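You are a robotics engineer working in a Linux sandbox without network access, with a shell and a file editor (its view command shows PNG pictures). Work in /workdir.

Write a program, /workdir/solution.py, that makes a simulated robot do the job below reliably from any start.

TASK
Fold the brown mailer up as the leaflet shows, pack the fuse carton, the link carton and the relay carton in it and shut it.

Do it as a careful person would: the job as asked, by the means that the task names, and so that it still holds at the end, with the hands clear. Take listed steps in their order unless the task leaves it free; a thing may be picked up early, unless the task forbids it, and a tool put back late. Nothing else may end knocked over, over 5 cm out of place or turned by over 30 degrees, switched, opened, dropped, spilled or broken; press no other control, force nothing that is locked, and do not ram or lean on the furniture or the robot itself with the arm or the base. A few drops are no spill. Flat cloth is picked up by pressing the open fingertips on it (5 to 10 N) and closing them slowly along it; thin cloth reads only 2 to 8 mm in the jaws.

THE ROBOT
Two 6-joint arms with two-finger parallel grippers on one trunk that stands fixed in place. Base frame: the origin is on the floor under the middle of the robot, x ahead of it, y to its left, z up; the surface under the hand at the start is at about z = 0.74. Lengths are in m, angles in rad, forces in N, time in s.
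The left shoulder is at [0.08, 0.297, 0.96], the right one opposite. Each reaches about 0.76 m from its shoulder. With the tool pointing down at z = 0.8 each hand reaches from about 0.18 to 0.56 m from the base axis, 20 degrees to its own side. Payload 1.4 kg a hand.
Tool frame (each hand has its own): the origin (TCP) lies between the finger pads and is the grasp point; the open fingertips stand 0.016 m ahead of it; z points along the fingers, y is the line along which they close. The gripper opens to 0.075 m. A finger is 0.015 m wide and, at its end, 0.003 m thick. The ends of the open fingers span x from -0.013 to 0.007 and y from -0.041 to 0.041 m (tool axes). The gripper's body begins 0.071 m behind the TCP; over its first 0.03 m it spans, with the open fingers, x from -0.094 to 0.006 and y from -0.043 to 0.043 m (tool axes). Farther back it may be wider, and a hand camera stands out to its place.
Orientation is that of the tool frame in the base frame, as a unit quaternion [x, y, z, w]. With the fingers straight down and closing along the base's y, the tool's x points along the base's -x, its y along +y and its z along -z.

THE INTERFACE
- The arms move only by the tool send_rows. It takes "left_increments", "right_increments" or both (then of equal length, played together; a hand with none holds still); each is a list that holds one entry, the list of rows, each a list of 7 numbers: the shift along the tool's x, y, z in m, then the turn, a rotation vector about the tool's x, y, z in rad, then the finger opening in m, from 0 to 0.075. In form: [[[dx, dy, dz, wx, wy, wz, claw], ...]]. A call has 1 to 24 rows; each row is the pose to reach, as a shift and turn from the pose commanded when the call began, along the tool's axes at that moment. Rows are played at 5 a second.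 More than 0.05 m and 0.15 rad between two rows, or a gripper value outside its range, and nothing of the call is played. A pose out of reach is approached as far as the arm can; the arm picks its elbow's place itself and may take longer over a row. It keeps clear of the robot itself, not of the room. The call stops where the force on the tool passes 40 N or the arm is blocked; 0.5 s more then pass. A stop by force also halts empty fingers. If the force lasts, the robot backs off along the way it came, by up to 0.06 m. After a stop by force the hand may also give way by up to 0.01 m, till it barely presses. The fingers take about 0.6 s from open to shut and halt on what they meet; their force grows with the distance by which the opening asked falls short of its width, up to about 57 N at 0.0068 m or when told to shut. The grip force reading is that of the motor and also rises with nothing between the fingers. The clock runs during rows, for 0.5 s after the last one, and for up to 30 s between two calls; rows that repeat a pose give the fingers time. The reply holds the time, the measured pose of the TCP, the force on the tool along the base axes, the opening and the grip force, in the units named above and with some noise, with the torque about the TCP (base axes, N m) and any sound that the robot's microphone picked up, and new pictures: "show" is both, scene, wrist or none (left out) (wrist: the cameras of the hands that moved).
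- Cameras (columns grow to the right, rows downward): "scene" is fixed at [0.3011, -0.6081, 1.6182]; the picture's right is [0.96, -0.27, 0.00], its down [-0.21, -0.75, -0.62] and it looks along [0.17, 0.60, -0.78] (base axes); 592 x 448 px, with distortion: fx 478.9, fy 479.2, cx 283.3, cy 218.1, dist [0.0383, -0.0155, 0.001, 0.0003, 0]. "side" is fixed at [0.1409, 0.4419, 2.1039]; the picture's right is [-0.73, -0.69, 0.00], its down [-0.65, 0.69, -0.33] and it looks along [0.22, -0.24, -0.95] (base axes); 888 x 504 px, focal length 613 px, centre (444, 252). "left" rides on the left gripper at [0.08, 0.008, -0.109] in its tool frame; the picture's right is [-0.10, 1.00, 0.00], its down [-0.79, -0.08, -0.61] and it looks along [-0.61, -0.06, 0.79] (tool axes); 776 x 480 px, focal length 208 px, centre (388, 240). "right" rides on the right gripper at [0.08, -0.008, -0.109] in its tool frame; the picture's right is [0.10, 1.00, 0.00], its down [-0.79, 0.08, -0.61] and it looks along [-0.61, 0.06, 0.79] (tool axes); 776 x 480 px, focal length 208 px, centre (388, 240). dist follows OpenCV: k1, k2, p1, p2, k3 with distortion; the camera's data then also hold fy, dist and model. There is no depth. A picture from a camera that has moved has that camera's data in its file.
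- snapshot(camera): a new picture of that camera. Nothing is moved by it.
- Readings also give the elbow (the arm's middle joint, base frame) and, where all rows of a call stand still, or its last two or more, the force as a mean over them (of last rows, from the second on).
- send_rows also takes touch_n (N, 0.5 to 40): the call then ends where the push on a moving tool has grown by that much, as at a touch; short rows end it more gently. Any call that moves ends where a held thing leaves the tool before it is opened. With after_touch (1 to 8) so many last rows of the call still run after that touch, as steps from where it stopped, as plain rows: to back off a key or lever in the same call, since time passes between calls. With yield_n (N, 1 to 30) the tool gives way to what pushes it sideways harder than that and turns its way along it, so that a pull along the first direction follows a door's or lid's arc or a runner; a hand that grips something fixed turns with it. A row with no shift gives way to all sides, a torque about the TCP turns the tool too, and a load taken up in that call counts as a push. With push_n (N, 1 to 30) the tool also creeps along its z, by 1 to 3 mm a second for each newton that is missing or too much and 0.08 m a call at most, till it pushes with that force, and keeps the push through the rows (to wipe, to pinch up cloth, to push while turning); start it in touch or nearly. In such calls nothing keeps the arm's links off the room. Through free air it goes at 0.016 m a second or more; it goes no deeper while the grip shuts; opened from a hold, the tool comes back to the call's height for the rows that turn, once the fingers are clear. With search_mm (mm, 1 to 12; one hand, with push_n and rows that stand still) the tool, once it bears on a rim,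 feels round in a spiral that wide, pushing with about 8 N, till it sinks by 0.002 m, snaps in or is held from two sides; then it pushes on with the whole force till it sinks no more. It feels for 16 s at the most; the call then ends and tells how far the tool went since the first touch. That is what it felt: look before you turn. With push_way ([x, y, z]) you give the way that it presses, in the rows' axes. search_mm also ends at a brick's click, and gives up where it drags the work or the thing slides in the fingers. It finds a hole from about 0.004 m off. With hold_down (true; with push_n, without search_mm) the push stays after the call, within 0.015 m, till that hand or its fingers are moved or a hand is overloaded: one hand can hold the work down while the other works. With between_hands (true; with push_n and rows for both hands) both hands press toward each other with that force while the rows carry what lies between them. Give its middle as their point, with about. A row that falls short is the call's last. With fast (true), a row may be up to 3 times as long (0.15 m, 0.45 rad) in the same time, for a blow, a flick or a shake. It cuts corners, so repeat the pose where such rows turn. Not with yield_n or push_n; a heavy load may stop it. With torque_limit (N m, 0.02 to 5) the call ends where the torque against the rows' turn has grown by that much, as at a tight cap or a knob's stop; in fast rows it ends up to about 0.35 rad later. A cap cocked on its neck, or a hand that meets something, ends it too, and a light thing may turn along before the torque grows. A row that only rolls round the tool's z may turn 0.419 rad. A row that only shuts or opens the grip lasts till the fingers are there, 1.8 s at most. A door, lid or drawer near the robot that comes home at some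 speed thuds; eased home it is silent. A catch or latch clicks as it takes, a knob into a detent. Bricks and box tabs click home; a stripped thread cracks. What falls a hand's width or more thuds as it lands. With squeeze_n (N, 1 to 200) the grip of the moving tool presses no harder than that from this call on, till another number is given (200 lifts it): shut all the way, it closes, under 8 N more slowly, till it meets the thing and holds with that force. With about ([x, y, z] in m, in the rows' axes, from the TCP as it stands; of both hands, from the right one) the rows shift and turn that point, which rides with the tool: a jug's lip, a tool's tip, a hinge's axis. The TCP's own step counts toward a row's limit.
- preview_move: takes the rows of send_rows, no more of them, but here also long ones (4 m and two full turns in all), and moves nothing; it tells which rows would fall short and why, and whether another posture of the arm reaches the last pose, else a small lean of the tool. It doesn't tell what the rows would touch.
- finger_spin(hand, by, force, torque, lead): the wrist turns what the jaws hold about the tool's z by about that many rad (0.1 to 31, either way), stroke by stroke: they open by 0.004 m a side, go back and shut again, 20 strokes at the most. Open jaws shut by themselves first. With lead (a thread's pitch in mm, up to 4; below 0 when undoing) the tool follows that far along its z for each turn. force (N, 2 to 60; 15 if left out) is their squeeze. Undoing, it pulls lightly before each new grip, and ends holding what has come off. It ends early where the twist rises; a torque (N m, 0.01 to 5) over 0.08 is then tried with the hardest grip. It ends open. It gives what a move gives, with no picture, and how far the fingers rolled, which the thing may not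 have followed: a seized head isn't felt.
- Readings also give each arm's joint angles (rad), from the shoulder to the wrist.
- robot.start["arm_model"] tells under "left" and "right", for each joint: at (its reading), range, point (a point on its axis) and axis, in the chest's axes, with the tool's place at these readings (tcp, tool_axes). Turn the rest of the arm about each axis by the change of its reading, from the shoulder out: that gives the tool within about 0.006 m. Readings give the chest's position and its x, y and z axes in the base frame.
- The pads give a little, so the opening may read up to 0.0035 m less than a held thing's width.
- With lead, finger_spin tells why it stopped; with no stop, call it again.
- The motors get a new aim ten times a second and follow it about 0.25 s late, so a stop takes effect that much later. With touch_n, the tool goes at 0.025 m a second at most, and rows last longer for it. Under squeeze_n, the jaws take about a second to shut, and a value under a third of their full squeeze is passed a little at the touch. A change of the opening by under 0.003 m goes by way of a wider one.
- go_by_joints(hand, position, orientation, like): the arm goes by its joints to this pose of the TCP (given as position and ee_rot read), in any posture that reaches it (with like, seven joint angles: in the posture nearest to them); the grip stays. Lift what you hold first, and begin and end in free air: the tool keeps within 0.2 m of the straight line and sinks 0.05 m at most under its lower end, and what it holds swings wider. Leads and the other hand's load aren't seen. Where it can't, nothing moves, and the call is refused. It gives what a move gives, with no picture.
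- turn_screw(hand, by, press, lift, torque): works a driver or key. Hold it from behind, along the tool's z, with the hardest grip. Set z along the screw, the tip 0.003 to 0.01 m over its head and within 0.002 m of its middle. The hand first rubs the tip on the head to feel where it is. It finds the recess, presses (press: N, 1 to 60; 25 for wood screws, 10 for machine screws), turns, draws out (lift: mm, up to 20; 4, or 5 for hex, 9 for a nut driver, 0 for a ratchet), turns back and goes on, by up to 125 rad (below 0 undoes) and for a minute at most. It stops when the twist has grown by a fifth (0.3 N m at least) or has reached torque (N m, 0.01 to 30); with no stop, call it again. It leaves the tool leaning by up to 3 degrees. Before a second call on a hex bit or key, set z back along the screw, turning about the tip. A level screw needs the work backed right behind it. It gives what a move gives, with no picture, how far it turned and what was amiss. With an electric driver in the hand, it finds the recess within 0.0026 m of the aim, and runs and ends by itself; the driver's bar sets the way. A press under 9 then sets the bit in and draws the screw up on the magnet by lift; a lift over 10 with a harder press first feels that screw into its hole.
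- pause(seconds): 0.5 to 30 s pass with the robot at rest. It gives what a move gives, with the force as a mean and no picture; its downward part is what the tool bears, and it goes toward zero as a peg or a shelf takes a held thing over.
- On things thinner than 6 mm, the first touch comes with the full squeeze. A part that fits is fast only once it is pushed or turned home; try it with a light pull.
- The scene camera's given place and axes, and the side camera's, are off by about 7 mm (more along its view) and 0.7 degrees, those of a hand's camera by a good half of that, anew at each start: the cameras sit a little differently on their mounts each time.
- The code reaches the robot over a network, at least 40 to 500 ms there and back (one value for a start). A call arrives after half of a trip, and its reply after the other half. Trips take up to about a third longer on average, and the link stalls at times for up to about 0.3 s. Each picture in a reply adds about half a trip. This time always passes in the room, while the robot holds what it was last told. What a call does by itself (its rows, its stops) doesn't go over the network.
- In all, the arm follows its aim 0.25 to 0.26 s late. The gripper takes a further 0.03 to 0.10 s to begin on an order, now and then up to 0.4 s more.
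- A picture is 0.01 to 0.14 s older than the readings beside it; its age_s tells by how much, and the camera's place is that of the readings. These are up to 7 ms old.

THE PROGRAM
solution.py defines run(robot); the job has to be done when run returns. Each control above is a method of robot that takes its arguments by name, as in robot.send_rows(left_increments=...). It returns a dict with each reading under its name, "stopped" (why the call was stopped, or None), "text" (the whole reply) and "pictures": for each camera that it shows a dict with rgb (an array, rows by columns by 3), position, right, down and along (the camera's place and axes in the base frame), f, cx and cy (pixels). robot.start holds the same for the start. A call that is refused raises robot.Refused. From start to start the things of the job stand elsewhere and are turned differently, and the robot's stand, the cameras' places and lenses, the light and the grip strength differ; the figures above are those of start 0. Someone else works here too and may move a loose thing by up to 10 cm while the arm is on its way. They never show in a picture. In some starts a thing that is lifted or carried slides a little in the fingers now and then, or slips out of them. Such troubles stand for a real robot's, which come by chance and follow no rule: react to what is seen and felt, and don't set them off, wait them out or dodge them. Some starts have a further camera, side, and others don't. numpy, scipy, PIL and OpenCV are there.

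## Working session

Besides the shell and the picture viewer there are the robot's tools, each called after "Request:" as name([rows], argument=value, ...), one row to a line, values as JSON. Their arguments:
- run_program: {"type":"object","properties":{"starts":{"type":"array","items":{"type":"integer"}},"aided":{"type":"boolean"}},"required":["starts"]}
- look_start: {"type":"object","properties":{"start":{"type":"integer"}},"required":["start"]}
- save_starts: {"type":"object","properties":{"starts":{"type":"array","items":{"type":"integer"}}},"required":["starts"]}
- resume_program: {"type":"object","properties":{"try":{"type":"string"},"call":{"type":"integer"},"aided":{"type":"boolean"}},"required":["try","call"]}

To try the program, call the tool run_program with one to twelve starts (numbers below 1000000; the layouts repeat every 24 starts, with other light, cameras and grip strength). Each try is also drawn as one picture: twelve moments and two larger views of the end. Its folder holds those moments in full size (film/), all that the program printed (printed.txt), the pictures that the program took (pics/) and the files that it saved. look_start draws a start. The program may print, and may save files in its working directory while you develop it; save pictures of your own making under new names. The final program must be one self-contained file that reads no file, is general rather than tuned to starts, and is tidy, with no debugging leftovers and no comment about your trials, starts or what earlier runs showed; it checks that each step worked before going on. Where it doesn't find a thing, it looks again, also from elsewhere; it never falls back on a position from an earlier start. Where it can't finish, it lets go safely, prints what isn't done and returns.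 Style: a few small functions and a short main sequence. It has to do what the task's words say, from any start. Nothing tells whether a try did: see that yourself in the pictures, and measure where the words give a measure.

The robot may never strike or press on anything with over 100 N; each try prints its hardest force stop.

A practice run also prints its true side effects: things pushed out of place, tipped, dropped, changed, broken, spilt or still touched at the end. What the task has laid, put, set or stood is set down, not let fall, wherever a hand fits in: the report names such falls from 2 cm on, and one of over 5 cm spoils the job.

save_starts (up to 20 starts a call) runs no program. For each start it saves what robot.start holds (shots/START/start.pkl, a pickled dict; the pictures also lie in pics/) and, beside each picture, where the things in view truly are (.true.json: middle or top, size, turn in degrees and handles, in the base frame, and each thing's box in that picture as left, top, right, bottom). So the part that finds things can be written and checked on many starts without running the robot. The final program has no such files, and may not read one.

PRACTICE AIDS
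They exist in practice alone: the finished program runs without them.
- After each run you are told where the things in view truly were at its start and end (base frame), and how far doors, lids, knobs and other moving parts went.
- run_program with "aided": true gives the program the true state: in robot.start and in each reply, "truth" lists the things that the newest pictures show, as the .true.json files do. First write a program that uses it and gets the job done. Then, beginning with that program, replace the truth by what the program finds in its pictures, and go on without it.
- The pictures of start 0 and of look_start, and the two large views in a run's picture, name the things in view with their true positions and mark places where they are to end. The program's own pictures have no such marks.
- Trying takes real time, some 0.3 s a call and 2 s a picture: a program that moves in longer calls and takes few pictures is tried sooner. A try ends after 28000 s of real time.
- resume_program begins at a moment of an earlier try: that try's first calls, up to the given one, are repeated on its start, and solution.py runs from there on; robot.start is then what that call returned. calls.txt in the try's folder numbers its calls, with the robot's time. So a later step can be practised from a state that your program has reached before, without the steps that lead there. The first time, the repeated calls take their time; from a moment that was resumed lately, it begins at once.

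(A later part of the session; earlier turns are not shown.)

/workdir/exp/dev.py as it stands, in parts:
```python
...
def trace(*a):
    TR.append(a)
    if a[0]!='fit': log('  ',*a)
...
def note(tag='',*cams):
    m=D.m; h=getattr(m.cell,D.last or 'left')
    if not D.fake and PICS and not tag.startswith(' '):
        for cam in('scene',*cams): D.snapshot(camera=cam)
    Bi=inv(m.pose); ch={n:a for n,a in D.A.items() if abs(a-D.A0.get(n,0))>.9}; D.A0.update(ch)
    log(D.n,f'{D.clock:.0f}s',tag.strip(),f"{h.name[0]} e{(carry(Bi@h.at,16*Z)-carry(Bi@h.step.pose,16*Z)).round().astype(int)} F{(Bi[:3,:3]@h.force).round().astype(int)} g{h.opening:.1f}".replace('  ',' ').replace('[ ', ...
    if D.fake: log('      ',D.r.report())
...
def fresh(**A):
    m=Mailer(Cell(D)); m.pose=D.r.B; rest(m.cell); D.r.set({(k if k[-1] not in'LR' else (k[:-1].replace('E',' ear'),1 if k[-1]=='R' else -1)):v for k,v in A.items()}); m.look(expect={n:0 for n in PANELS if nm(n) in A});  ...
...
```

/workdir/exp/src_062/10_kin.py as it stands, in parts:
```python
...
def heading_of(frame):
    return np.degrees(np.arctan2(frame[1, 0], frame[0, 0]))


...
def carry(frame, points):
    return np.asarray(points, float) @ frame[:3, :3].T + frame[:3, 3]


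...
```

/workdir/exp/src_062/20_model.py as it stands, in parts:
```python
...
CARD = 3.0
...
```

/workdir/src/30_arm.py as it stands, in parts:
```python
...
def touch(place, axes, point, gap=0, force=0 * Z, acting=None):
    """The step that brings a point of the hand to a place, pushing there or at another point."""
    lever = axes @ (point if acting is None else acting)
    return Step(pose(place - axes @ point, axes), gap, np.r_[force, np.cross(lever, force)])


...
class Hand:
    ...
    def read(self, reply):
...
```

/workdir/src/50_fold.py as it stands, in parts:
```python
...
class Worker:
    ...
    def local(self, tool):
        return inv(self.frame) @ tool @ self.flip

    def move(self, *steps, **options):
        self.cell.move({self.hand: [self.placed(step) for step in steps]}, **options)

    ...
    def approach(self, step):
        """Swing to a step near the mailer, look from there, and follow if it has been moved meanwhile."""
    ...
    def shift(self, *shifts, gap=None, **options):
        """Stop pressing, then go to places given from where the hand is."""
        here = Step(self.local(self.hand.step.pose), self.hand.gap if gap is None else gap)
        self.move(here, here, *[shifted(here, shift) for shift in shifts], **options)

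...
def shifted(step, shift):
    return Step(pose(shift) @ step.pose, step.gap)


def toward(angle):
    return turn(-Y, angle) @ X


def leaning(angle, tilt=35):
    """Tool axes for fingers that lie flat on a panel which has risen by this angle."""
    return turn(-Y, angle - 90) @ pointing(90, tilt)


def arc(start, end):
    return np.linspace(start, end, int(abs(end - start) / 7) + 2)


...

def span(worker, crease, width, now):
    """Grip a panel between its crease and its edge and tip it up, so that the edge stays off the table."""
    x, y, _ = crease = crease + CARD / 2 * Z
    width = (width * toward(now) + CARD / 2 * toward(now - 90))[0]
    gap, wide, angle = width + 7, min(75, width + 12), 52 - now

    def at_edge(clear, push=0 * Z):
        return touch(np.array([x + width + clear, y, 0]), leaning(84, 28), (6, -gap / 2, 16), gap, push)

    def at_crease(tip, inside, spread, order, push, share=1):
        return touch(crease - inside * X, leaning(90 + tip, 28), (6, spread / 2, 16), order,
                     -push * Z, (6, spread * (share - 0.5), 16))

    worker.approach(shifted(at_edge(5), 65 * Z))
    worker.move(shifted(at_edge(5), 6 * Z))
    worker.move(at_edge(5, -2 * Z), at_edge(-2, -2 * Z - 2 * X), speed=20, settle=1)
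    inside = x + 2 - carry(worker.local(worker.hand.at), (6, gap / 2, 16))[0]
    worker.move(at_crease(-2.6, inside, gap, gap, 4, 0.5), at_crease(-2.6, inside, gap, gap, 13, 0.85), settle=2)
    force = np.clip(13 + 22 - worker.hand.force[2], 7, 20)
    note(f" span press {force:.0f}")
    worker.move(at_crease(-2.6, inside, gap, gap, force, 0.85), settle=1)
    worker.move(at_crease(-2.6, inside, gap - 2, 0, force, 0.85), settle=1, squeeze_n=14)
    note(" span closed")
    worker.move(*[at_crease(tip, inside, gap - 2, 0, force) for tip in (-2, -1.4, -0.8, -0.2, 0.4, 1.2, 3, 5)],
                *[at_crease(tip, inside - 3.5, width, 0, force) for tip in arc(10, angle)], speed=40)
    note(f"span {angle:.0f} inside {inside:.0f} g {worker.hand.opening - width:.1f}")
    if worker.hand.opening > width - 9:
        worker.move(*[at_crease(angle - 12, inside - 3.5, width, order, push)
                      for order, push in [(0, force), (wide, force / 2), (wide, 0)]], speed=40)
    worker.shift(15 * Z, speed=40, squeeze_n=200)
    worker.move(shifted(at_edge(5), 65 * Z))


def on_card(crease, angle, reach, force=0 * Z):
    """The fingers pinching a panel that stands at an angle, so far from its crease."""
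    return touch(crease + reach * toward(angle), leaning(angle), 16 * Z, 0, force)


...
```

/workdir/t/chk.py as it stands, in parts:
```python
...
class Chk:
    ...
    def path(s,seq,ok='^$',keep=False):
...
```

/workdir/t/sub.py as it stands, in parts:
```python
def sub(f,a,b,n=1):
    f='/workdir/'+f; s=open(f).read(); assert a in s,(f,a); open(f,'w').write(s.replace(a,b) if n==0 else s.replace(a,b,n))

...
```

```bash
cd /workdir && for s in 0 2 3 9; do echo "=$s"; grep -B3 -A3 "not in the fingers" runs/064_start$s/log.txt | cut -c1-110; done; grep -E "V[0-3] +(press|shut|firm)" runs/064_start6/log.txt | cut -c1-90 | head -9;  grep -E "T1 " runs/064_start5/log.txt | cut -c1-90 | head -5; grep -E "V3 " runs/064_start0/log.txt | cut -c1-90 | head -5
```

```text
=0
42    locate link  3 (527, -387, 752, 0, 0) [-3.  1. -1.]
46    locate relay 2 (404, 368, 755, -100, 0) [ 2.  0. -0.]
52 62s picked relay carton l e[0 0 0] F[-2 2 -1] g0.0  
!! 52 park: the relay carton is not in the fingers
61    look 701 0.49 [ 3.  1. -0.]   
66    locate relay 3 (375, 414, 755, -105, 0) [ 2. -2.  1.]
66    locate fuse  3 (528, 385, 754, 0, 0) [ 6. -3. -1.]
=2
6    locate relay 3 (352, 233, 755, 105, 0) [ 1. -1. -0.]
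10    locate fuse  2 (461, 355, 754, 167, 0) [ 1. -1. -0.]
16 19s picked fuse carton l e[-1 1 1] F[0 0 -2] g0.0 (465, -159, 36, 0) 
!! 16 park: the fuse carton is not in the fingers
25    look 603 0.46 [1. 1. 0.]   
30    locate fuse  3 (470, 433, 754, 160, 0) [-1. -1. -3.]
30    locate link  3 (507, -381, 752, 100, 0) [ 2.  2. -1.]
=3
24    locate relay 3 (591, 246, 755, 27, 0) [3. 2. 0.]
28    locate link  2 (449, -539, 752, -143, 0) [-1.  3. -1.]
34 46s picked link carton r e[0 0 -1] F[1 1 -1] g0.0  
!! 34 park: the link carton is not in the fingers
43    look 608 0.25 [ 1.  0. -0.]   
48    locate link  3 (504, -574, 752, -138, 0) [-2. -0. -2.]
48    locate fuse  3 (526, 386, 754, -180, 0) [ 8. -1. -1.]
=9
42    locate link  3 (529, -388, 752, 0, 0) [3. 3. 1.]
46    locate relay 2 (390, 201, 755, 35, 0) [ 0. -0.  0.]
52 72s picked relay carton l e[0 1 0] F[-1 0 -2] g0.0  
!! 52 park: the relay carton is not in the fingers
61    look 598 0.79 [-1.  2. -0.]   
66    locate relay 3 (449, 216, 755, 29, 0) [-2.  3. -2.]
66    locate fuse  3 (530, 383, 754, 180, 0) [ 6. -4. -1.]
  V0 press a  0.0 g 69.9/ 0 f-12.3 -2.6 b -5.1 -2.0 slip  0.6 F  1 13 (390, 35)
  V0  shut a  0.3 g 65.3/ 8 f -9.4 -2.7 b -6.8 -1.7 slip  0.7 F  1 12 (390, 36)
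  V0  firm a  0.4 g 64.9/14 f -8.5 -3.6 b -6.3 -2.2 slip  1.0 F  3 21 (390, 35)
  V1 press a  0.5 g 69.8/ 0 f-12.1 -2.7 b -5.0 -2.0 slip  0.2 F  0 13 (390, 29)
  V1  shut a  0.6 g 68.7/ 8 f-12.4 -2.8 b -6.4 -1.9 slip  0.3 F  4 13 (390, 29)
  V1  firm a  0.6 g 67.5/12 f-10.7 -3.7 b -6.0 -2.6 slip  0.4 F  1 21 (390, 29)
  V2 press a  0.0 g 70.1/ 0 f-11.7 -2.9 b -4.3 -2.3 slip  0.7 F  3 14 (393, 35)
  V2  shut a  0.0 g 67.8/ 6 f-11.0 -2.8 b -6.0 -2.1 slip  0.7 F  2 12 (393, 35)
  V2  firm a  0.0 g 67.5/13 f-10.0 -3.9 b -5.2 -2.8 slip  1.2 F  3 21 (393, 35)
155 T1 tuck
  T1 press a  0.1 g 63.7/ 0 f-11.9 -2.2 b -5.4 -1.3 slip  0.8 F  2 12 (416, -25)
  T1  shut a  0.2 g 62.2/ 6 f-11.8 -2.0 b -6.7 -1.0 slip  0.8 F  2 10 (416, -25)
  T1  firm a  0.3 g 59.3/13 f -9.2 -2.5 b -7.1 -1.4 slip  0.9 F  2 17 (416, -25)
  T1     9 a  7.9 g 51.2/13 f-23.3 -1.2 b-29.4  6.8 slip  0.2 F  6 11 (428, -42)
162 V3 full
  V3 press a  0.7 g 69.6/ 0 f-10.1 -3.7 b -3.2 -3.0 slip -0.1 F -1 10 (390, 20)
  V3  shut a  1.3 g 61.5/ 0 f -4.9 -3.7 b -6.1 -1.9 slip  0.4 F  4 13 (390, 19)
  V3  firm a  0.4 g 59.2/15 f -3.1 -4.9 b -6.6 -2.9 slip  1.5 F  2 17 (390, 19)
  V3     9 a  8.2 g 58.4/11 f-20.9 -3.7 b-25.6  5.8 slip  0.5 F  6 13 (388, 3)
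```

```bash
cd /workdir && cat t/sub.py && python3 - <<'EOF'
import sys; sys.path.insert(0,'t')
from sub import *
s=open('src/50_fold.py').read()
a=s.index('def span('); b=s.index('def on_card(')
s=s[:a]+'''def span(worker, crease, width, now):
    """Grip a panel between its crease and its edge and tip it up, so that the edge stays off the table."""
    x, y, _ = crease = crease + CARD / 2 * Z
    width = (width * toward(now) + CARD / 2 * toward(now - 90))[0]
    gap, wide, angle = width + 7, min(75, width + 12), 52 - now

    def at_edge(clear, push=0 * Z):
        return touch(np.array([x + width + clear, y, 0]), leaning(84, 14), (6, -gap / 2, 16), gap, push)

    def at_crease(tip, order, down, share=1):
        """One fingertip holds the crease down with its share of the force while the hand tips about it."""
        spread = order if order == gap else np.interp(tip, [9, 26], [gap - 2, width])
        force = down * Z + np.interp(tip, [-2.6, 6, 21, 40], [0, 5.5, 5.5, 0]) * toward(tip)
        return touch(crease - np.interp(tip, [9, 26], [inside, inside - 3.5]) * X, leaning(90 + tip, 14),
                     (6, spread / 2, 16), order, -force, (6, spread * (share - 0.5), 16))

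    worker.approach(shifted(at_edge(5), 65 * Z))
    worker.move(shifted(at_edge(5), 6 * Z))
    worker.move(at_edge(5, -2 * Z), at_edge(-2, -2 * Z - 2 * X), speed=20, settle=1)
    inside = x + 2 - carry(worker.local(worker.hand.at), (6, gap / 2, 16))[0]
    with suppress(Trouble):
        worker.move(at_crease(-2.6, gap, 4, 0.5), at_crease(-2.6, gap, 13, 0.85), settle=2)
        for down, share, squeeze in (13, 0.85, 9), (20, 0.9, 9), (20, 0.9, 18):
            worker.move(at_crease(-2.6, 0, down, share), settle=1, squeeze_n=squeeze)
        note(" span closed")
        worker.move(*[at_crease(tip, 0, np.interp(tip, [18, 35], [20, 16])) for tip in (-2, -1.2, -0.4, 0.4, 1.2, 3, 6, 9, 13, 17, *arc(21, angle))],
                    speed=40)
        note(f" span {angle:.0f} inside {inside:.0f} g {worker.hand.opening - width:.1f}")
        if worker.hand.opening > width - 12:
            worker.move(*[at_crease(angle - 12, order, down) for order, down in [(0, 14), (wide, 7), (wide, 0)]], speed=40)
    worker.shift(15 * Z, speed=40, squeeze_n=200)
    worker.move(shifted(at_edge(5), 65 * Z))


'''+s[b:]
open('src/50_fold.py','w').write(s)
EOF
cat > exp/e.py <<'EOF'
def go():
    m=fresh(); do=partial(attempt,m)
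    side = 1 if abs(heading_of(m.pose)) < 90 else -1
    do(raise_front,m,side); do(raise_back,m,-side)
EOF
KS=.7 MU=.6 N=30 ./f.sh exp/e.py 22 403 -38 12 2>&1 | cut -c1-160 | grep -v "^   "; cat src/25_view.py
```

```text
def sub(f,a,b,n=1):
    f='/workdir/'+f; s=open(f).read(); assert a in s,(f,a); open(f,'w').write(s.replace(a,b) if n==0 else s.replace(a,b,n))

def between(f,a,b,new):
    f='/workdir/'+f; s=open(f).read(); i=s.index(a); j=s.index(b,i) if b else len(s); open(f,'w').write(s[:i]+new+s[j:])
dry run ok
2 == raise_front  1 3s
10 12s span closed r e[0 -6 1] F[-1 -3 23] g61.8 (403, -37, 12, 0) front=2
11 15s span 52 inside 9 g -15.9 r e[0 -7 7] F[-2 -4 19] g46.8  front=56
17 25s scoop r e[0 0 0] F[0 0 -1] g3.1 (402, -37, 13, 0) front=38
20 30s over r e[-1 0 0] F[-2 0 5] g3.1 (401, -36, 12, 0) front=139
23 37s left r e[0 0 0] F[1 0 0] g26.0 (400, 60, 0, 0) front=80
25 == raise_back  -1 40s
33 48s span closed l e[0 6 1] F[-1 3 24] g56.2  tuck=2
34 52s span 52 inside 9 g -16.5 l e[0 7 7] F[-1 4 19] g40.6 (400, 59, 0, 0) tuck=57
40 62s scoop l e[0 0 0] F[0 0 0] g3.1 (400, 60, 0, 0) tuck=38
45 74s 98 l e[-1 1 -2] F[1 1 3] g3.1 (400, 61, 0, 0) back=96 lid=2 tuck=-21
50 84s over l e[1 -2 0] F[0 -2 3] g3.1 (401, 52, 0, 0) back=138 lid=4 tuck=-30
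52 90s left l e[0 0 0] F[0 -1 0] g26.0 (396, 47, 0, 0) back=76 lid=-0 tuck=-4
END 54 93s real 16s (396, 47, 0, 0) {'fuse carton': (530, 385, 740, 0, 0), 'link carton': (530, -385, 740, 0, 0), 'relay carton': (470, 462, 740, 0, 0)} front=8
!! 54 dry run ok


def edge_samples():
    """Points along the edges of all panels: the panel's number, the point, and the way the edge runs."""
    samples = []
    for number, (*_, outline) in enumerate(PANELS.values()):
        for start, way in zip(outline, np.roll(outline, -1, 0) - outline):
            count = max(1, int(norm(way) / 5))
            samples += [(number, [*(start + way * (i + 0.5) / count), 0], [*(way / norm(way)), 0]) for i in range(count)]
    return [np.array(column) for column in zip(*samples)]


EDGES = edge_samples()
SLABS = [np.array([(x, y, z) for x, y in outline for z in (0, CARD)]) for *_, outline in PANELS.values()]


def camera_pose(picture):
    axes = np.transpose([picture["right"], picture["down"], picture["along"]])
    return pose(1000 * np.array(picture["position"]), Rotation.from_matrix(axes).as_matrix())


class View:
    """A picture, its colours, and the pose of its camera."""

    def __init__(self, picture, eye):
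        self.eye = eye
        self.focal = np.array([picture["f"], picture.get("fy", picture["f"])])
        self.centre = np.array([picture["cx"], picture["cy"]])
        self.distortion = np.array(picture.get("dist", np.zeros(5)), float)
        rgb = cv2.GaussianBlur(np.float32(picture["rgb"]), (0, 0), 0.6)
        self.hsv = cv2.cvtColor(rgb, cv2.COLOR_RGB2HSV)
        self.tint = (rgb[..., 0] - rgb[..., 1]) / (rgb.sum(2) + 20)
        self.table = (self.tint < -0.06) & self.coloured(170, 25, 0.15) & (self.hsv[..., 2] > 45)
        self.card = (self.tint > 0.035) & self.coloured(31, 12, 0.22) | (self.hsv[..., 2] < 100) & self.coloured(52, 18, 0.27)
        self.cover = np.float32(self.card) - self.table

    def coloured(self, hue, spread, saturation):
        return (abs((self.hsv[..., 0] - hue + 180) % 360 - 180) < spread) & (self.hsv[..., 1] > saturation) & (self.hsv[..., 2] > 25)

    def project(self, points, frames=np.eye(4)):
        """Pixels of points that are given in one frame, or each in its own."""
        frames = inv(self.eye) @ frames
        points = np.einsum("...ij,...j->...i", frames[..., :3, :3], points) + frames[..., :3, 3]
        flat = points[..., :2] / np.maximum(points[..., 2:], 10)
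        k1, k2, p1, p2, k3 = self.distortion
        square = np.minimum((flat ** 2).sum(-1, keepdims=True), 1.5)
        scale = 1 + square * (k1 + square * (k2 + square * k3)) + 2 * flat @ [[p2], [p1]]
        return self.centre + self.focal * (flat * scale + square * [p2, p1])

    def ground(self, pixels, height=0):
        """Where the rays through pixels come down to a height over the table."""
        flat = cv2.undistortPoints(((pixels - self.centre) / self.focal).reshape(-1, 1, 2), np.eye(3), self.distortion)
        rays = np.c_[flat[:, 0], np.ones(len(flat))] @ self.eye[:3, :3].T
        return self.eye[:3, 3] + rays * (TABLE + height - self.eye[2, 3]) / np.minimum(rays[:, 2:], -0.01)

    def silhouette(self, frames):
        mask = np.zeros(self.tint.shape, np.uint8)
        counts = [len(slab) for slab in SLABS]
        pixels = np.int32(16 * self.project(np.concatenate(SLABS), np.repeat(frames, counts, 0)))
        for corners in np.split(pixels, np.cumsum(counts[:-1])):
            cv2.fillConvexPoly(mask, cv2.convexHull(corners), 1, shift=4)
        return mask

    def overlap(self, frames):
        """How much more card than table the picture shows where the panels would be."""
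        mask = self.silhouette(frames)
        return cv2.mean(self.cover, mask)[0] * cv2.countNonZero(mask)

    def match(self, frames, reach):
        """Pair the panels' outline with nearby borders of card and table. Gives the misses as a function of frames."""
        panel, points, along = [np.concatenate([column, column]) for column in EDGES]
        low, high, ahead = [self.project(points + shift, frames[panel]) for shift in (0, CARD * Z, along)]
        normal = (ahead - low)[:, ::-1] * np.repeat([[1, -1], [-1, 1]], len(panel) // 2, 0)
        normal /= norm(normal, axis=1, keepdims=True) + 1e-9
        points = points + np.outer(((high - low) * normal).sum(1) > 0, CARD * Z)
        pixels = self.project(points, frames[panel])
        free = map_coordinates(self.silhouette(frames), (pixels + 2.5 * normal).T[::-1], order=0, cval=1) == 0
        panel, points, pixels, normal = panel[free], points[free], pixels[free], normal[free]

        steps = np.arange(-reach - 2.5, reach + 2.6, 0.5)
        line, cover = [map_coordinates(image, (pixels + steps[:, None, None] * normal).T[::-1], order=1)
                       for image in (self.tint, self.cover)]
        drop = (line[:, 4:-6] - line[:, 6:-4]) * (cover[:, :-10] - cover[:, 10:] > 1.5)
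        best, found = drop.argmax(1), drop.max(1) > 0.01
        ramp = np.take_along_axis(line, best[:, None] + np.arange(11), 1)[found]
        border = steps[best[found]] + (((ramp - ramp[:, -1:]) / (ramp[:, :1] - ramp[:, -1:])).clip(0, 1).sum(1) - 0.5) / 2
        return lambda frames: ((self.project(points[found], frames[panel[found]]) - pixels[found]) * normal[found]).sum(1) - border


def fit_edges(views, arrange, spread, reaches):
    """The numbers, likely within spread, for which the panels that arrange gives fit the borders in the views."""
    numbers, unit = np.zeros(len(spread)), np.eye(len(spread))
    for reach in reaches:
        frames = arrange(numbers * spread)
        matches = [view.match(frames, reach) for view in views]

        def misses(numbers):
            frames = arrange(numbers * spread)
            return np.concatenate([match(frames) for match in matches])

        miss, change = misses(numbers), 0 * numbers
        slopes = np.array([misses(numbers + 1e-3 * way) - miss for way in unit]) / 1e-3
        for tolerance in np.geomspace(reach, reach / 5, 6):
            weighed = slopes * 0.2 / (1 + ((miss + change @ slopes) / tolerance) ** 2)
            change = -np.linalg.solve(weighed @ slopes.T + unit, weighed @ miss + numbers)
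        numbers += change
    miss = misses(numbers)
    trace("fit", len(miss), np.median(abs(miss)).round(2), numbers.round(1) if len(numbers) == 18 else "")
    if len(miss) < 40 or np.median(abs(miss)) > 1.2:
        raise Trouble("the mailer's outline is not found in the pictures")


def climb(merit, numbers, steps):
    """Change one number after another, by ever smaller steps, as long as the merit grows."""
    numbers, best = np.array(numbers, float), merit(numbers)
    for scale in (4, 2, 1):
        before = None
        while best != before:
            before = best
            for change in np.r_[np.diag(steps), -np.diag(steps)] * scale:
                if (value := merit(numbers + change)) > best:
                    numbers, best = numbers + change, value
    return numbers
```

```bash
cd /workdir && python3 - <<'EOF'
import sys; sys.path.insert(0,'t')
from sub import *
f='src/50_fold.py'
sub(f,"(20, 0.9, 18):","(20, 0.9, 17):")
sub(f,"[-2.6, 6, 21, 40], [0, 5.5, 5.5, 0]","[-2.6, 6, 30, 50], [0, 5.5, 5.5, 1]")
sub(f,"""at_crease(tip, 0, np.interp(tip, [18, 35], [20, 16])) for tip in (-2, -1.2, -0.4, 0.4, 1.2, 3, 6, 9, 13, 17, *arc(21, angle))],
                    speed=40)""","""at_crease(tip, 0, 20) for tip in (-2, -1.2, -0.4, 0.4, 1.2, 3, 6, 9, 13, 17, *arc(21, angle))], speed=40)""")
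sub(f,"[(0, 14), (wide, 7), (wide, 0)]","[(0, 15), (wide, 7), (wide, 0)]")
sub('src/25_view.py','''    trace("fit", len(miss), np.median(abs(miss)).round(2),''','''    trace("fit", len(miss), np.median(np.r_[abs(miss), 9]).round(2),''')
EOF
KS=.7 MU=.6 N=30 ./f.sh exp/e.py 22 403 -38 12 2>&1 | cut -c1-160 | grep "span"; ./b.sh exp/dev.py; cp -r src exp/src_065; df -h /workdir | tail -1
```

```text
10 12s span closed r e[0 -6 1] F[-1 -2 23] g62.9 (403, -37, 12, 0) front=1
11 15s span 52 inside 9 g -5.0 r e[0 -4 2] F[-3 -6 21] g57.7  front=55
34 49s span closed l e[0 6 1] F[-1 2 23] g57.5  tuck=2
35 52s span 52 inside 9 g -7.3 l e[0 5 3] F[0 5 20] g49.8 (401, 59, 0, 0) tuck=56
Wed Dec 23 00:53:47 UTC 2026
/dev/vda        252G  7.6G   74G  10% /
```

Request:
run_program(starts=[12,13,14,15,16,17,18,19,20,21], aided=true)

```text
start 12: the program ran to its end; ended at 1286 s after 659 calls; force stops 0; side effects: none; picture: runs/065_start12/film.png
truly, at the start (base frame, m): brown mailer middle [0.436, 0.108, 0.741], turned -101.0 degrees; fuse carton middle [0.345, 0.354, 0.754], turned 87.0 degrees; brown mailer inside top [0.44, 0.107, 0.743], turned -101.0 degrees; link carton middle [0.379, -0.37, 0.752], turned 142.0 degrees; relay carton middle [0.463, 0.406, 0.755], turned 71.0 degrees; brown mailer right front ear middle [0.325, 0.001, 0.741], turned to -0.0 degrees (shut 90.0, open 0.0); brown mailer right wall top middle [0.405, -0.059, 0.741], turned to 0.0 degrees (shut 90.0, open 0.0); brown mailer right outer wall middle [0.411, -0.024, 0.741], turned to -0.0 degrees (shut 90.0, open 0.0); brown mailer right inner wall middle [0.398, -0.092, 0.741], turned to 0.0 degrees (shut 90.0, open 0.0); brown mailer front wall middle [0.347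, 0.125, 0.741], turned to 0.0 degrees (shut 90.0, open 0.0); brown mailer left front ear middle [0.372, 0.249, 0.741], turned to -0.0 degrees (shut 90.0, open 0.0); brown mailer right back ear middle [0.5, -0.032, 0.741], turned to 0.0 degrees (shut 90.0, open 0.0); brown mailer left outer wall middle [0.461, 0.241, 0.741], turned to -0.0 degrees (shut 90.0, open 0.0); brown mailer left wall top middle [0.467, 0.275, 0.741], turned to 0.0 degrees (shut 90.0, open 0.0); brown mailer left inner wall middle [0.474, 0.309, 0.741], turned to 0.0 degrees (shut 90.0, open 0.0); brown mailer back wall middle [0.525, 0.092, 0.741], turned to -0.0 degrees (shut 90.0, open 0.0)
truly, at the end (base frame, m): brown mailer middle [0.426, 0.008, 0.741], turned -87.0 degrees; fuse carton middle [0.421, 0.057, 0.757], turned 2.0 degrees; link carton middle [0.428, -0.041, 0.755], turned -177.0 degrees; relay carton middle [0.426, 0.009, 0.758], turned 2.0 degrees; brown mailer left wall top middle [0.421, 0.108, 0.805], turned to 82.1 degrees (shut 90.0, open 0.0); brown mailer left front ear middle [0.388, 0.106, 0.772], turned to 89.5 degrees (shut 90.0, open 0.0); brown mailer right wall top middle [0.43, -0.093, 0.805], turned to 80.7 degrees (shut 90.0, open 0.0); brown mailer left outer wall middle [0.421, 0.111, 0.773], turned to 89.6 degrees (shut 90.0, open 0.0); brown mailer left inner wall middle [0.421, 0.104, 0.774], turned to 97.2 degrees (shut 90.0, open 0.0); brown mailer left lid wing middle [0.421, 0.096, 0.781], turned to 97.5 degrees (shut 90.0, open 0.0); brown mailer right outer wall middle [0.43, -0.096, 0.773], turned to 89.6 degrees (shut 90.0, open 0.0); brown mailer left back ear middle [0.453, 0.109, 0.771], turned to 89.5 degrees (shut 90.0, open 0.0);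 brown mailer right inner wall middle [0.43, -0.089, 0.775], turned to 98.5 degrees (shut 90.0, open 0.0); brown mailer right lid wing middle [0.429, -0.082, 0.781], turned to 96.5 degrees (shut 90.0, open 0.0); brown mailer right back ear middle [0.462, -0.091, 0.771], turned to 89.5 degrees (shut 90.0, open 0.0); brown mailer lid middle [0.426, 0.008, 0.804], turned to 89.5 degrees (shut 90.0, open 0.0)
truly, parts that move: brown mailer right front ear turns from 90 (shut) to 0 (open) degrees: -0 at the start, -5.3 to 155.1 on the way, 89.5 at the end; brown mailer right wall top turns from 90 (shut) to 0 (open) degrees: 0 at the start, -0.1 to 90.1 on the way, 80.7 at the end; brown mailer right outer wall turns from 90 (shut) to 0 (open) degrees: -0 at the start, -0.3 to 90.7 on the way, 89.6 at the end; brown mailer right inner wall turns from 90 (shut) to 0 (open) degrees: 0 at the start, -0.1 to 104.8 on the way, 98.5 at the end; brown mailer front wall turns from 90 (shut) to 0 (open) degrees: 0 at the start, 0 to 138.4 on the way, 89.1 at the end; brown mailer left front ear turns from 90 (shut) to 0 (open) degrees: -0 at the start, -5.3 to 153.6 on the way, 89.5 at the end; brown mailer right back ear turns from 90 (shut) to 0 (open) degrees: 0 at the start, -2.7 to 144 on the way, 89.5 at the end; brown mailer left outer wall turns from 90 (shut) to 0 (open) degrees: -0 at the start, -0.4 to 90.4 on the way, 89.6 at the end
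pack: stopped in row 3 (right hand): the held thing left the tool; the commanded pose is now the measured one
fold_wing: the wing has sprung back
fold_wing: the wing has sprung back
The mailer is folded, packed and shut.

start 13: the program ran to its end; ended at 1061 s after 556 calls; force stops 0; side effects: none; picture: runs/065_start13/film.png
truly, at the start (base frame, m): brown mailer middle [0.398, 0.113, 0.741], turned -85.0 degrees; fuse carton middle [0.595, 0.364, 0.754], turned -16.0 degrees; brown mailer inside top [0.402, 0.114, 0.743], turned -85.0 degrees; link carton middle [0.633, -0.24, 0.752], turned 17.0 degrees; relay carton middle [0.402, 0.469, 0.755], turned 174.0 degrees; brown mailer right front ear middle [0.321, -0.02, 0.741], turned to -0.0 degrees (shut 90.0, open 0.0); brown mailer front wall middle [0.308, 0.105, 0.741], turned to 0.0 degrees (shut 90.0, open 0.0); brown mailer right outer wall middle [0.41, -0.021, 0.741], turned to -0.0 degrees (shut 90.0, open 0.0); brown mailer right wall top middle [0.413, -0.056, 0.741], turned to 0.0 degrees (shut 90.0, open 0.0); brown mailer left front ear middle [0.298, 0.231, 0.741], turned to -0.0 degrees (shut 90.0, open 0.0); brown mailer right inner wall middle [0.416, -0.09, 0.741], turned to 0.0 degrees (shut 90.0, open 0.0); brown mailer left wall top middle [0.384, 0.282, 0.741], turned to 0.0 degrees (shut 90.0, open 0.0); brown mailer left outer wall middle [0.387, 0.248, 0.741], turned to -0.0 degrees (shut 90.0, open 0.0); brown mailer left inner wall middle [0.381, 0.317, 0.741], turned to 0.0 degrees (shut 90.0, open 0.0); brown mailer right back ear middle [0.498, -0.005, 0.741], turned to 0.0 degrees (shut 90.0, open 0.0); brown mailer left back ear middle [0.476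, 0.247, 0.741], turned to 0.0 degrees (shut 90.0, open 0.0)
truly, at the end (base frame, m): brown mailer middle [0.427, 0.005, 0.741], turned -85.0 degrees; fuse carton middle [0.431, 0.058, 0.757], turned 4.0 degrees; brown mailer inside top [0.431, 0.005, 0.743], turned -85.0 degrees; link carton middle [0.437, -0.041, 0.755], turned 5.0 degrees; relay carton middle [0.435, 0.012, 0.758], turned -174.0 degrees; brown mailer left wall top middle [0.418, 0.105, 0.805], turned to 80.8 degrees (shut 90.0, open 0.0); brown mailer left front ear middle [0.385, 0.102, 0.772], turned to 89.5 degrees (shut 90.0, open 0.0); brown mailer left outer wall middle [0.418, 0.108, 0.773], turned to 89.6 degrees (shut 90.0, open 0.0); brown mailer right wall top middle [0.436, -0.095, 0.805], turned to 85.9 degrees (shut 90.0, open 0.0); brown mailer left inner wall middle [0.419, 0.101, 0.775], turned to 98.5 degrees (shut 90.0, open 0.0); brown mailer right front ear middle [0.403, -0.098, 0.772], turned to 89.5 degrees (shut 90.0, open 0.0); brown mailer left lid wing middle [0.423, 0.096, 0.779], turned to 91.3 degrees (shut 90.0, open 0.0); brown mailer left back ear middle [0.452, 0.108, 0.773], turned to 89.5 degrees (shut 90.0, open 0.0); brown mailer right outer wall middle [0.436, -0.098, 0.773], turned to 89.6 degrees (shut 90.0, open 0.0); brown mailer right inner wall middle [0.435, -0.091, 0.774], turned to 93.4 degrees (shut 90.0, open 0.0); brown mailer right lid wing middle [0.439, -0.084, 0.779], turned to 95.4 degrees (shut 90.0, open 0.0)
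truly, parts that move: brown mailer right front ear turns from 90 (shut) to 0 (open) degrees: -0 at the start, -6.4 to 151 on the way, 89.5 at the end; brown mailer front wall turns from 90 (shut) to 0 (open) degrees: 0 at the start, 0 to 139 on the way, 89.5 at the end; brown mailer right outer wall turns from 90 (shut) to 0 (open) degrees: -0 at the start, -0 to 90.4 on the way, 89.6 at the end; brown mailer right wall top turns from 90 (shut) to 0 (open) degrees: 0 at the start, -0.2 to 98.5 on the way, 85.9 at the end; brown mailer left front ear turns from 90 (shut) to 0 (open) degrees: -0 at the start, -6.4 to 152.2 on the way, 89.5 at the end; brown mailer right inner wall turns from 90 (shut) to 0 (open) degrees: 0 at the start, 0 to 98.8 on the way, 93.4 at the end; brown mailer left wall top turns from 90 (shut) to 0 (open) degrees: 0 at the start, -0.1 to 92.9 on the way, 80.8 at the end; brown mailer left outer wall turns from 90 (shut) to 0 (open) degrees: -0 at the start, -0.1 to 90.4 on the way, 89.6 at the end
The mailer is folded, packed and shut.

start 14: the program ran to its end; ended at 1228 s after 631 calls; force stops 0; side effects: none; picture: runs/065_start14/film.png
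truly, at the start (base frame, m): brown mailer middle [0.501, 0.076, 0.741], turned -140.0 degrees; fuse carton middle [0.525, 0.351, 0.754], turned 120.0 degrees; brown mailer inside top [0.504, 0.073, 0.743], turned -140.0 degrees; link carton middle [0.508, -0.279, 0.752], turned 6.0 degrees; relay carton middle [0.385, 0.35, 0.755], turned 154.0 degrees; brown mailer right inner wall middle [0.344, -0.055, 0.741], turned to 0.0 degrees (shut 90.0, open 0.0); brown mailer right wall top middle [0.371, -0.033, 0.741], turned to -0.0 degrees (shut 90.0, open 0.0); brown mailer right outer wall middle [0.397, -0.011, 0.741], turned to -0.0 degrees (shut 90.0, open 0.0); brown mailer right front ear middle [0.347, 0.064, 0.741], turned to -0.0 degrees (shut 90.0, open 0.0); brown mailer right back ear middle [0.461, -0.074, 0.741], turned to 0.0 degrees (shut 90.0, open 0.0); brown mailer front wall middle [0.444, 0.145, 0.741], turned to 0.0 degrees (shut 90.0, open 0.0); brown mailer left front ear middle [0.542, 0.225, 0.741], turned to -0.0 degrees (shut 90.0, open 0.0); brown mailer right lid wing middle [0.528, -0.137, 0.741], turned to 0.0 degrees (shut 90.0, open 0.0); brown mailer back wall middle [0.559, 0.006, 0.741], turned to -0.0 degrees (shut 90.0, open 0.0); brown mailer left outer wall middle [0.605, 0.162, 0.741], turned to -0.0 degrees (shut 90.0, open 0.0); brown mailer lid middle [0.616, -0.063, 0.741], turned to -0.0 degrees (shut 90.0, open 0.0)
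truly, at the end (base frame, m): brown mailer middle [0.421, 0.002, 0.741], turned -90.0 degrees; fuse carton middle [0.425, 0.049, 0.757], turned 179.0 degrees; brown mailer inside top [0.425, 0.002, 0.743], turned -90.0 degrees; link carton middle [0.421, -0.047, 0.755], turned -1.0 degrees; relay carton middle [0.423, 0.003, 0.758], turned 179.0 degrees; brown mailer left wall top middle [0.422, 0.102, 0.805], turned to 83.7 degrees (shut 90.0, open 0.0); brown mailer left front ear middle [0.389, 0.102, 0.772], turned to 89.5 degrees (shut 90.0, open 0.0); brown mailer right wall top middle [0.42, -0.098, 0.805], turned to 82.0 degrees (shut 90.0, open 0.0); brown mailer left outer wall middle [0.422, 0.105, 0.773], turned to 89.6 degrees (shut 90.0, open 0.0); brown mailer left inner wall middle [0.422, 0.098, 0.774], turned to 95.6 degrees (shut 90.0, open 0.0); brown mailer right outer wall middle [0.42, -0.102, 0.773], turned to 89.6 degrees (shut 90.0, open 0.0); brown mailer left lid wing middle [0.422, 0.091, 0.779], turned to 97.6 degrees (shut 90.0, open 0.0); brown mailer right inner wall middle [0.42, -0.095, 0.774], turned to 97.3 degrees (shut 90.0, open 0.0); brown mailer right lid wing middle [0.421, -0.087, 0.779], turned to 97.4 degrees (shut 90.0, open 0.0); brown mailer left back ear middle [0.454, 0.102, 0.771], turned to 89.5 degrees (shut 90.0, open 0.0); brown mailer right back ear middle [0.452, -0.098, 0.771], turned to 89.5 degrees (shut 90.0, open 0.0)
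truly, parts that move: brown mailer right inner wall turns from 90 (shut) to 0 (open) degrees: 0 at the start, 0 to 108.8 on the way, 97.3 at the end; brown mailer right wall top turns from 90 (shut) to 0 (open) degrees: -0 at the start, -0.1 to 91.2 on the way, 82 at the end; brown mailer right outer wall turns from 90 (shut) to 0 (open) degrees: -0 at the start, -1.6 to 90.5 on the way, 89.6 at the end; brown mailer right front ear turns from 90 (shut) to 0 (open) degrees: -0 at the start, -5.2 to 152.9 on the way, 89.5 at the end; brown mailer right back ear turns from 90 (shut) to 0 (open) degrees: 0 at the start, -3.1 to 146.9 on the way, 89.5 at the end; brown mailer front wall turns from 90 (shut) to 0 (open) degrees: 0 at the start, 0 to 138.3 on the way, 89.1 at the end; brown mailer left front ear turns from 90 (shut) to 0 (open) degrees: -0 at the start, -5.2 to 152.6 on the way, 89.5 at the end; brown mailer right lid wing turns from 90 (shut) to 0 (open) degrees: 0 at the start, -0.1 to 165.2 on the way, 97.4 at the end
fold_wing: the wing has sprung back
The mailer is folded, packed and shut.

start 15: the program ran to its end; ended at 1299 s after 686 calls; force stops 0; side effects: none; picture: runs/065_start15/film.png
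truly, at the start (base frame, m): brown mailer middle [0.423, 0.02, 0.741], turned -111.0 degrees; fuse carton middle [0.499, 0.366, 0.754], turned -9.0 degrees; brown mailer inside top [0.426, 0.018, 0.743], turned -111.0 degrees; link carton middle [0.555, -0.35, 0.752], turned -63.0 degrees; relay carton middle [0.373, 0.314, 0.755], turned 166.0 degrees; brown mailer left front ear middle [0.385, 0.17, 0.741], turned to -0.0 degrees (shut 90.0, open 0.0); brown mailer right wall top middle [0.361, -0.139, 0.741], turned to 0.0 degrees (shut 90.0, open 0.0); brown mailer right outer wall middle [0.373, -0.106, 0.741], turned to -0.0 degrees (shut 90.0, open 0.0); brown mailer right front ear middle [0.294, -0.065, 0.741], turned to -0.0 degrees (shut 90.0, open 0.0); brown mailer right inner wall middle [0.348, -0.17, 0.741], turned to 0.0 degrees (shut 90.0, open 0.0); brown mailer left outer wall middle [0.472, 0.145, 0.741], turned to -0.0 degrees (shut 90.0, open 0.0); brown mailer front wall middle [0.339, 0.053, 0.741], turned to 0.0 degrees (shut 90.0, open 0.0); brown mailer left wall top middle [0.484, 0.178, 0.741], turned to 0.0 degrees (shut 90.0, open 0.0); brown mailer right back ear middle [0.46, -0.13, 0.741], turned to 0.0 degrees (shut 90.0, open 0.0); brown mailer left inner wall middle [0.497, 0.21, 0.741], turned to 0.0 degrees (shut 90.0, open 0.0); brown mailer back wall middle [0.507, -0.013, 0.741], turned to -0.0 degrees (shut 90.0, open 0.0)
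truly, at the end (base frame, m): brown mailer middle [0.411, 0.006, 0.741], turned -85.0 degrees; fuse carton middle [0.41, 0.059, 0.757], turned 5.0 degrees; brown mailer inside top [0.415, 0.007, 0.743], turned -85.0 degrees; link carton middle [0.412, -0.041, 0.755], turned 6.0 degrees; relay carton middle [0.413, 0.012, 0.758], turned -175.0 degrees; brown mailer left wall top middle [0.402, 0.106, 0.805], turned to 81.8 degrees (shut 90.0, open 0.0); brown mailer left front ear middle [0.37, 0.103, 0.772], turned to 89.5 degrees (shut 90.0, open 0.0); brown mailer left outer wall middle [0.402, 0.11, 0.773], turned to 89.6 degrees (shut 90.0, open 0.0); brown mailer right wall top middle [0.419, -0.093, 0.805], turned to 81.3 degrees (shut 90.0, open 0.0); brown mailer left inner wall middle [0.402, 0.103, 0.774], turned to 97.5 degrees (shut 90.0, open 0.0); brown mailer right front ear middle [0.386, -0.096, 0.772], turned to 89.5 degrees (shut 90.0, open 0.0); brown mailer left lid wing middle [0.408, 0.096, 0.78], turned to 95.7 degrees (shut 90.0, open 0.0); brown mailer left back ear middle [0.437, 0.109, 0.773], turned to 89.5 degrees (shut 90.0, open 0.0); brown mailer right outer wall middle [0.419, -0.097, 0.773], turned to 89.6 degrees (shut 90.0, open 0.0); brown mailer right inner wall middle [0.419, -0.09, 0.775], turned to 98.0 degrees (shut 90.0, open 0.0); brown mailer right lid wing middle [0.423, -0.083, 0.78], turned to 94.3 degrees (shut 90.0, open 0.0)
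truly, parts that move: brown mailer left front ear turns from 90 (shut) to 0 (open) degrees: -0 at the start, -5.2 to 152 on the way, 89.5 at the end; brown mailer right wall top turns from 90 (shut) to 0 (open) degrees: 0 at the start, -0.1 to 91 on the way, 81.3 at the end; brown mailer right outer wall turns from 90 (shut) to 0 (open) degrees: -0 at the start, -0.1 to 90.6 on the way, 89.6 at the end; brown mailer right front ear turns from 90 (shut) to 0 (open) degrees: -0 at the start, -5.2 to 155 on the way, 89.5 at the end; brown mailer right inner wall turns from 90 (shut) to 0 (open) degrees: 0 at the start, -0.1 to 105 on the way, 98 at the end; brown mailer left outer wall turns from 90 (shut) to 0 (open) degrees: -0 at the start, -0 to 90.4 on the way, 89.6 at the end; brown mailer front wall turns from 90 (shut) to 0 (open) degrees: 0 at the start, 0 to 138.3 on the way, 90.1 at the end; brown mailer left wall top turns from 90 (shut) to 0 (open) degrees: 0 at the start, -0.1 to 98 on the way, 81.8 at the end
pack: the fuse carton is not in the fingers
fold_wing: the wing has sprung back
fold_wing: the wing has sprung back
shut: the lid has come up again
The mailer is folded, packed and shut.

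start 16: the program ran to its end; ended at 1332 s after 562 calls; force stops 0; side effects: none; picture: runs/065_start16/film.png
truly, at the start (base frame, m): brown mailer middle [0.498, 0.042, 0.741], turned -170.0 degrees; fuse carton middle [0.388, 0.233, 0.754], turned 81.0 degrees; brown mailer inside top [0.498, 0.038, 0.743], turned -170.0 degrees; link carton middle [0.457, -0.372, 0.752], turned 45.0 degrees; relay carton middle [0.432, 0.413, 0.755], turned -38.0 degrees; brown mailer right front ear middle [0.358, 0.109, 0.741], turned to -0.0 degrees (shut 90.0, open 0.0); brown mailer right inner wall middle [0.296, 0.008, 0.741], turned to 0.0 degrees (shut 90.0, open 0.0); brown mailer right wall top middle [0.33, 0.014, 0.741], turned to -0.0 degrees (shut 90.0, open 0.0); brown mailer right back ear middle [0.388, -0.067, 0.741], turned to 0.0 degrees (shut 90.0, open 0.0); brown mailer right outer wall middle [0.365, 0.02, 0.741], turned to -0.0 degrees (shut 90.0, open 0.0); brown mailer right lid wing middle [0.414, -0.155, 0.741], turned to 0.0 degrees (shut 90.0, open 0.0); brown mailer front wall middle [0.483, 0.131, 0.741], turned to 0.0 degrees (shut 90.0, open 0.0); brown mailer back wall middle [0.513, -0.047, 0.741], turned to -0.0 degrees (shut 90.0, open 0.0); brown mailer lid middle [0.527, -0.135, 0.741], turned to -0.0 degrees (shut 90.0, open 0.0); brown mailer left front ear middle [0.607, 0.151, 0.741], turned to -0.0 degrees (shut 90.0, open 0.0); brown mailer tuck flap middle [0.542, -0.219, 0.741], turned to -0.0 degrees (shut 90.0, open 0.0)
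truly, at the end (base frame, m): brown mailer middle [0.421, 0.002, 0.741], turned -85.0 degrees; fuse carton middle [0.418, 0.054, 0.757], turned 7.0 degrees; brown mailer inside top [0.425, 0.003, 0.743], turned -85.0 degrees; link carton middle [0.426, -0.047, 0.755], turned 7.0 degrees; relay carton middle [0.424, 0.005, 0.758], turned 8.0 degrees; brown mailer left wall top middle [0.411, 0.102, 0.805], turned to 82.4 degrees (shut 90.0, open 0.0); brown mailer left front ear middle [0.379, 0.099, 0.771], turned to 89.5 degrees (shut 90.0, open 0.0); brown mailer right wall top middle [0.43, -0.098, 0.805], turned to 81.5 degrees (shut 90.0, open 0.0); brown mailer left outer wall middle [0.411, 0.105, 0.773], turned to 89.6 degrees (shut 90.0, open 0.0); brown mailer left inner wall middle [0.412, 0.098, 0.774], turned to 96.9 degrees (shut 90.0, open 0.0); brown mailer left lid wing middle [0.415, 0.091, 0.779], turned to 97.4 degrees (shut 90.0, open 0.0); brown mailer left back ear middle [0.444, 0.105, 0.772], turned to 89.5 degrees (shut 90.0, open 0.0); brown mailer right outer wall middle [0.431, -0.101, 0.773], turned to 89.6 degrees (shut 90.0, open 0.0); brown mailer right inner wall middle [0.43, -0.094, 0.775], turned to 97.8 degrees (shut 90.0, open 0.0); brown mailer right lid wing middle [0.432, -0.087, 0.779], turned to 96.4 degrees (shut 90.0, open 0.0); brown mailer right back ear middle [0.463, -0.094, 0.772], turned to 89.5 degrees (shut 90.0, open 0.0)
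truly, parts that move: brown mailer right front ear turns from 90 (shut) to 0 (open) degrees: -0 at the start, -5.3 to 155 on the way, 89.5 at the end; brown mailer right inner wall turns from 90 (shut) to 0 (open) degrees: 0 at the start, -0.1 to 108.6 on the way, 97.8 at the end; brown mailer right wall top turns from 90 (shut) to 0 (open) degrees: -0 at the start, -0.1 to 92.1 on the way, 81.5 at the end; brown mailer right back ear turns from 90 (shut) to 0 (open) degrees: 0 at the start, -3.3 to 145.2 on the way, 89.5 at the end; brown mailer right outer wall turns from 90 (shut) to 0 (open) degrees: -0 at the start, -0.2 to 90.5 on the way, 89.6 at the end; brown mailer right lid wing turns from 90 (shut) to 0 (open) degrees: 0 at the start, 0 to 163.3 on the way, 96.4 at the end; brown mailer front wall turns from 90 (shut) to 0 (open) degrees: 0 at the start, 0 to 138.3 on the way, 90.9 at the end; brown mailer back wall turns from 90 (shut) to 0 (open) degrees: -0 at the start, -0.1 to 136.8 on the way, 91.2 at the end
The mailer is folded, packed and shut.

start 17: the program ran to its end; ended at 1154 s after 499 calls; force stops 0; side effects: none; picture: runs/065_start17/film.png
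truly, at the start (base frame, m): brown mailer middle [0.487, -0.147, 0.741], turned 5.0 degrees; fuse carton middle [0.501, 0.359, 0.754], turned 173.0 degrees; brown mailer inside top [0.486, -0.143, 0.743], turned 5.0 degrees; link carton middle [0.475, -0.357, 0.752], turned -128.0 degrees; relay carton middle [0.356, 0.346, 0.755], turned -126.0 degrees; brown mailer left lid wing middle [0.355, 0.022, 0.741], turned to 0.0 degrees (shut 90.0, open 0.0); brown mailer tuck flap middle [0.463, 0.116, 0.741], turned to -0.0 degrees (shut 90.0, open 0.0); brown mailer left wall top middle [0.317, -0.163, 0.741], turned to -0.0 degrees (shut 90.0, open 0.0); brown mailer left inner wall middle [0.283, -0.166, 0.741], turned to -0.0 degrees (shut 90.0, open 0.0); brown mailer left outer wall middle [0.352, -0.159, 0.741], turned to -0.0 degrees (shut 90.0, open 0.0); brown mailer left back ear middle [0.353, -0.07, 0.741], turned to 0.0 degrees (shut 90.0, open 0.0); brown mailer lid middle [0.47, 0.031, 0.741], turned to -0.0 degrees (shut 90.0, open 0.0); brown mailer left front ear middle [0.369, -0.247, 0.741], turned to -0.0 degrees (shut 90.0, open 0.0); brown mailer back wall middle [0.478, -0.057, 0.741], turned to -0.0 degrees (shut 90.0, open 0.0); brown mailer front wall middle [0.495, -0.237, 0.741], turned to 0.0 degrees (shut 90.0, open 0.0); brown mailer right lid wing middle [0.585, 0.043, 0.741], turned to 0.0 degrees (shut 90.0, open 0.0)
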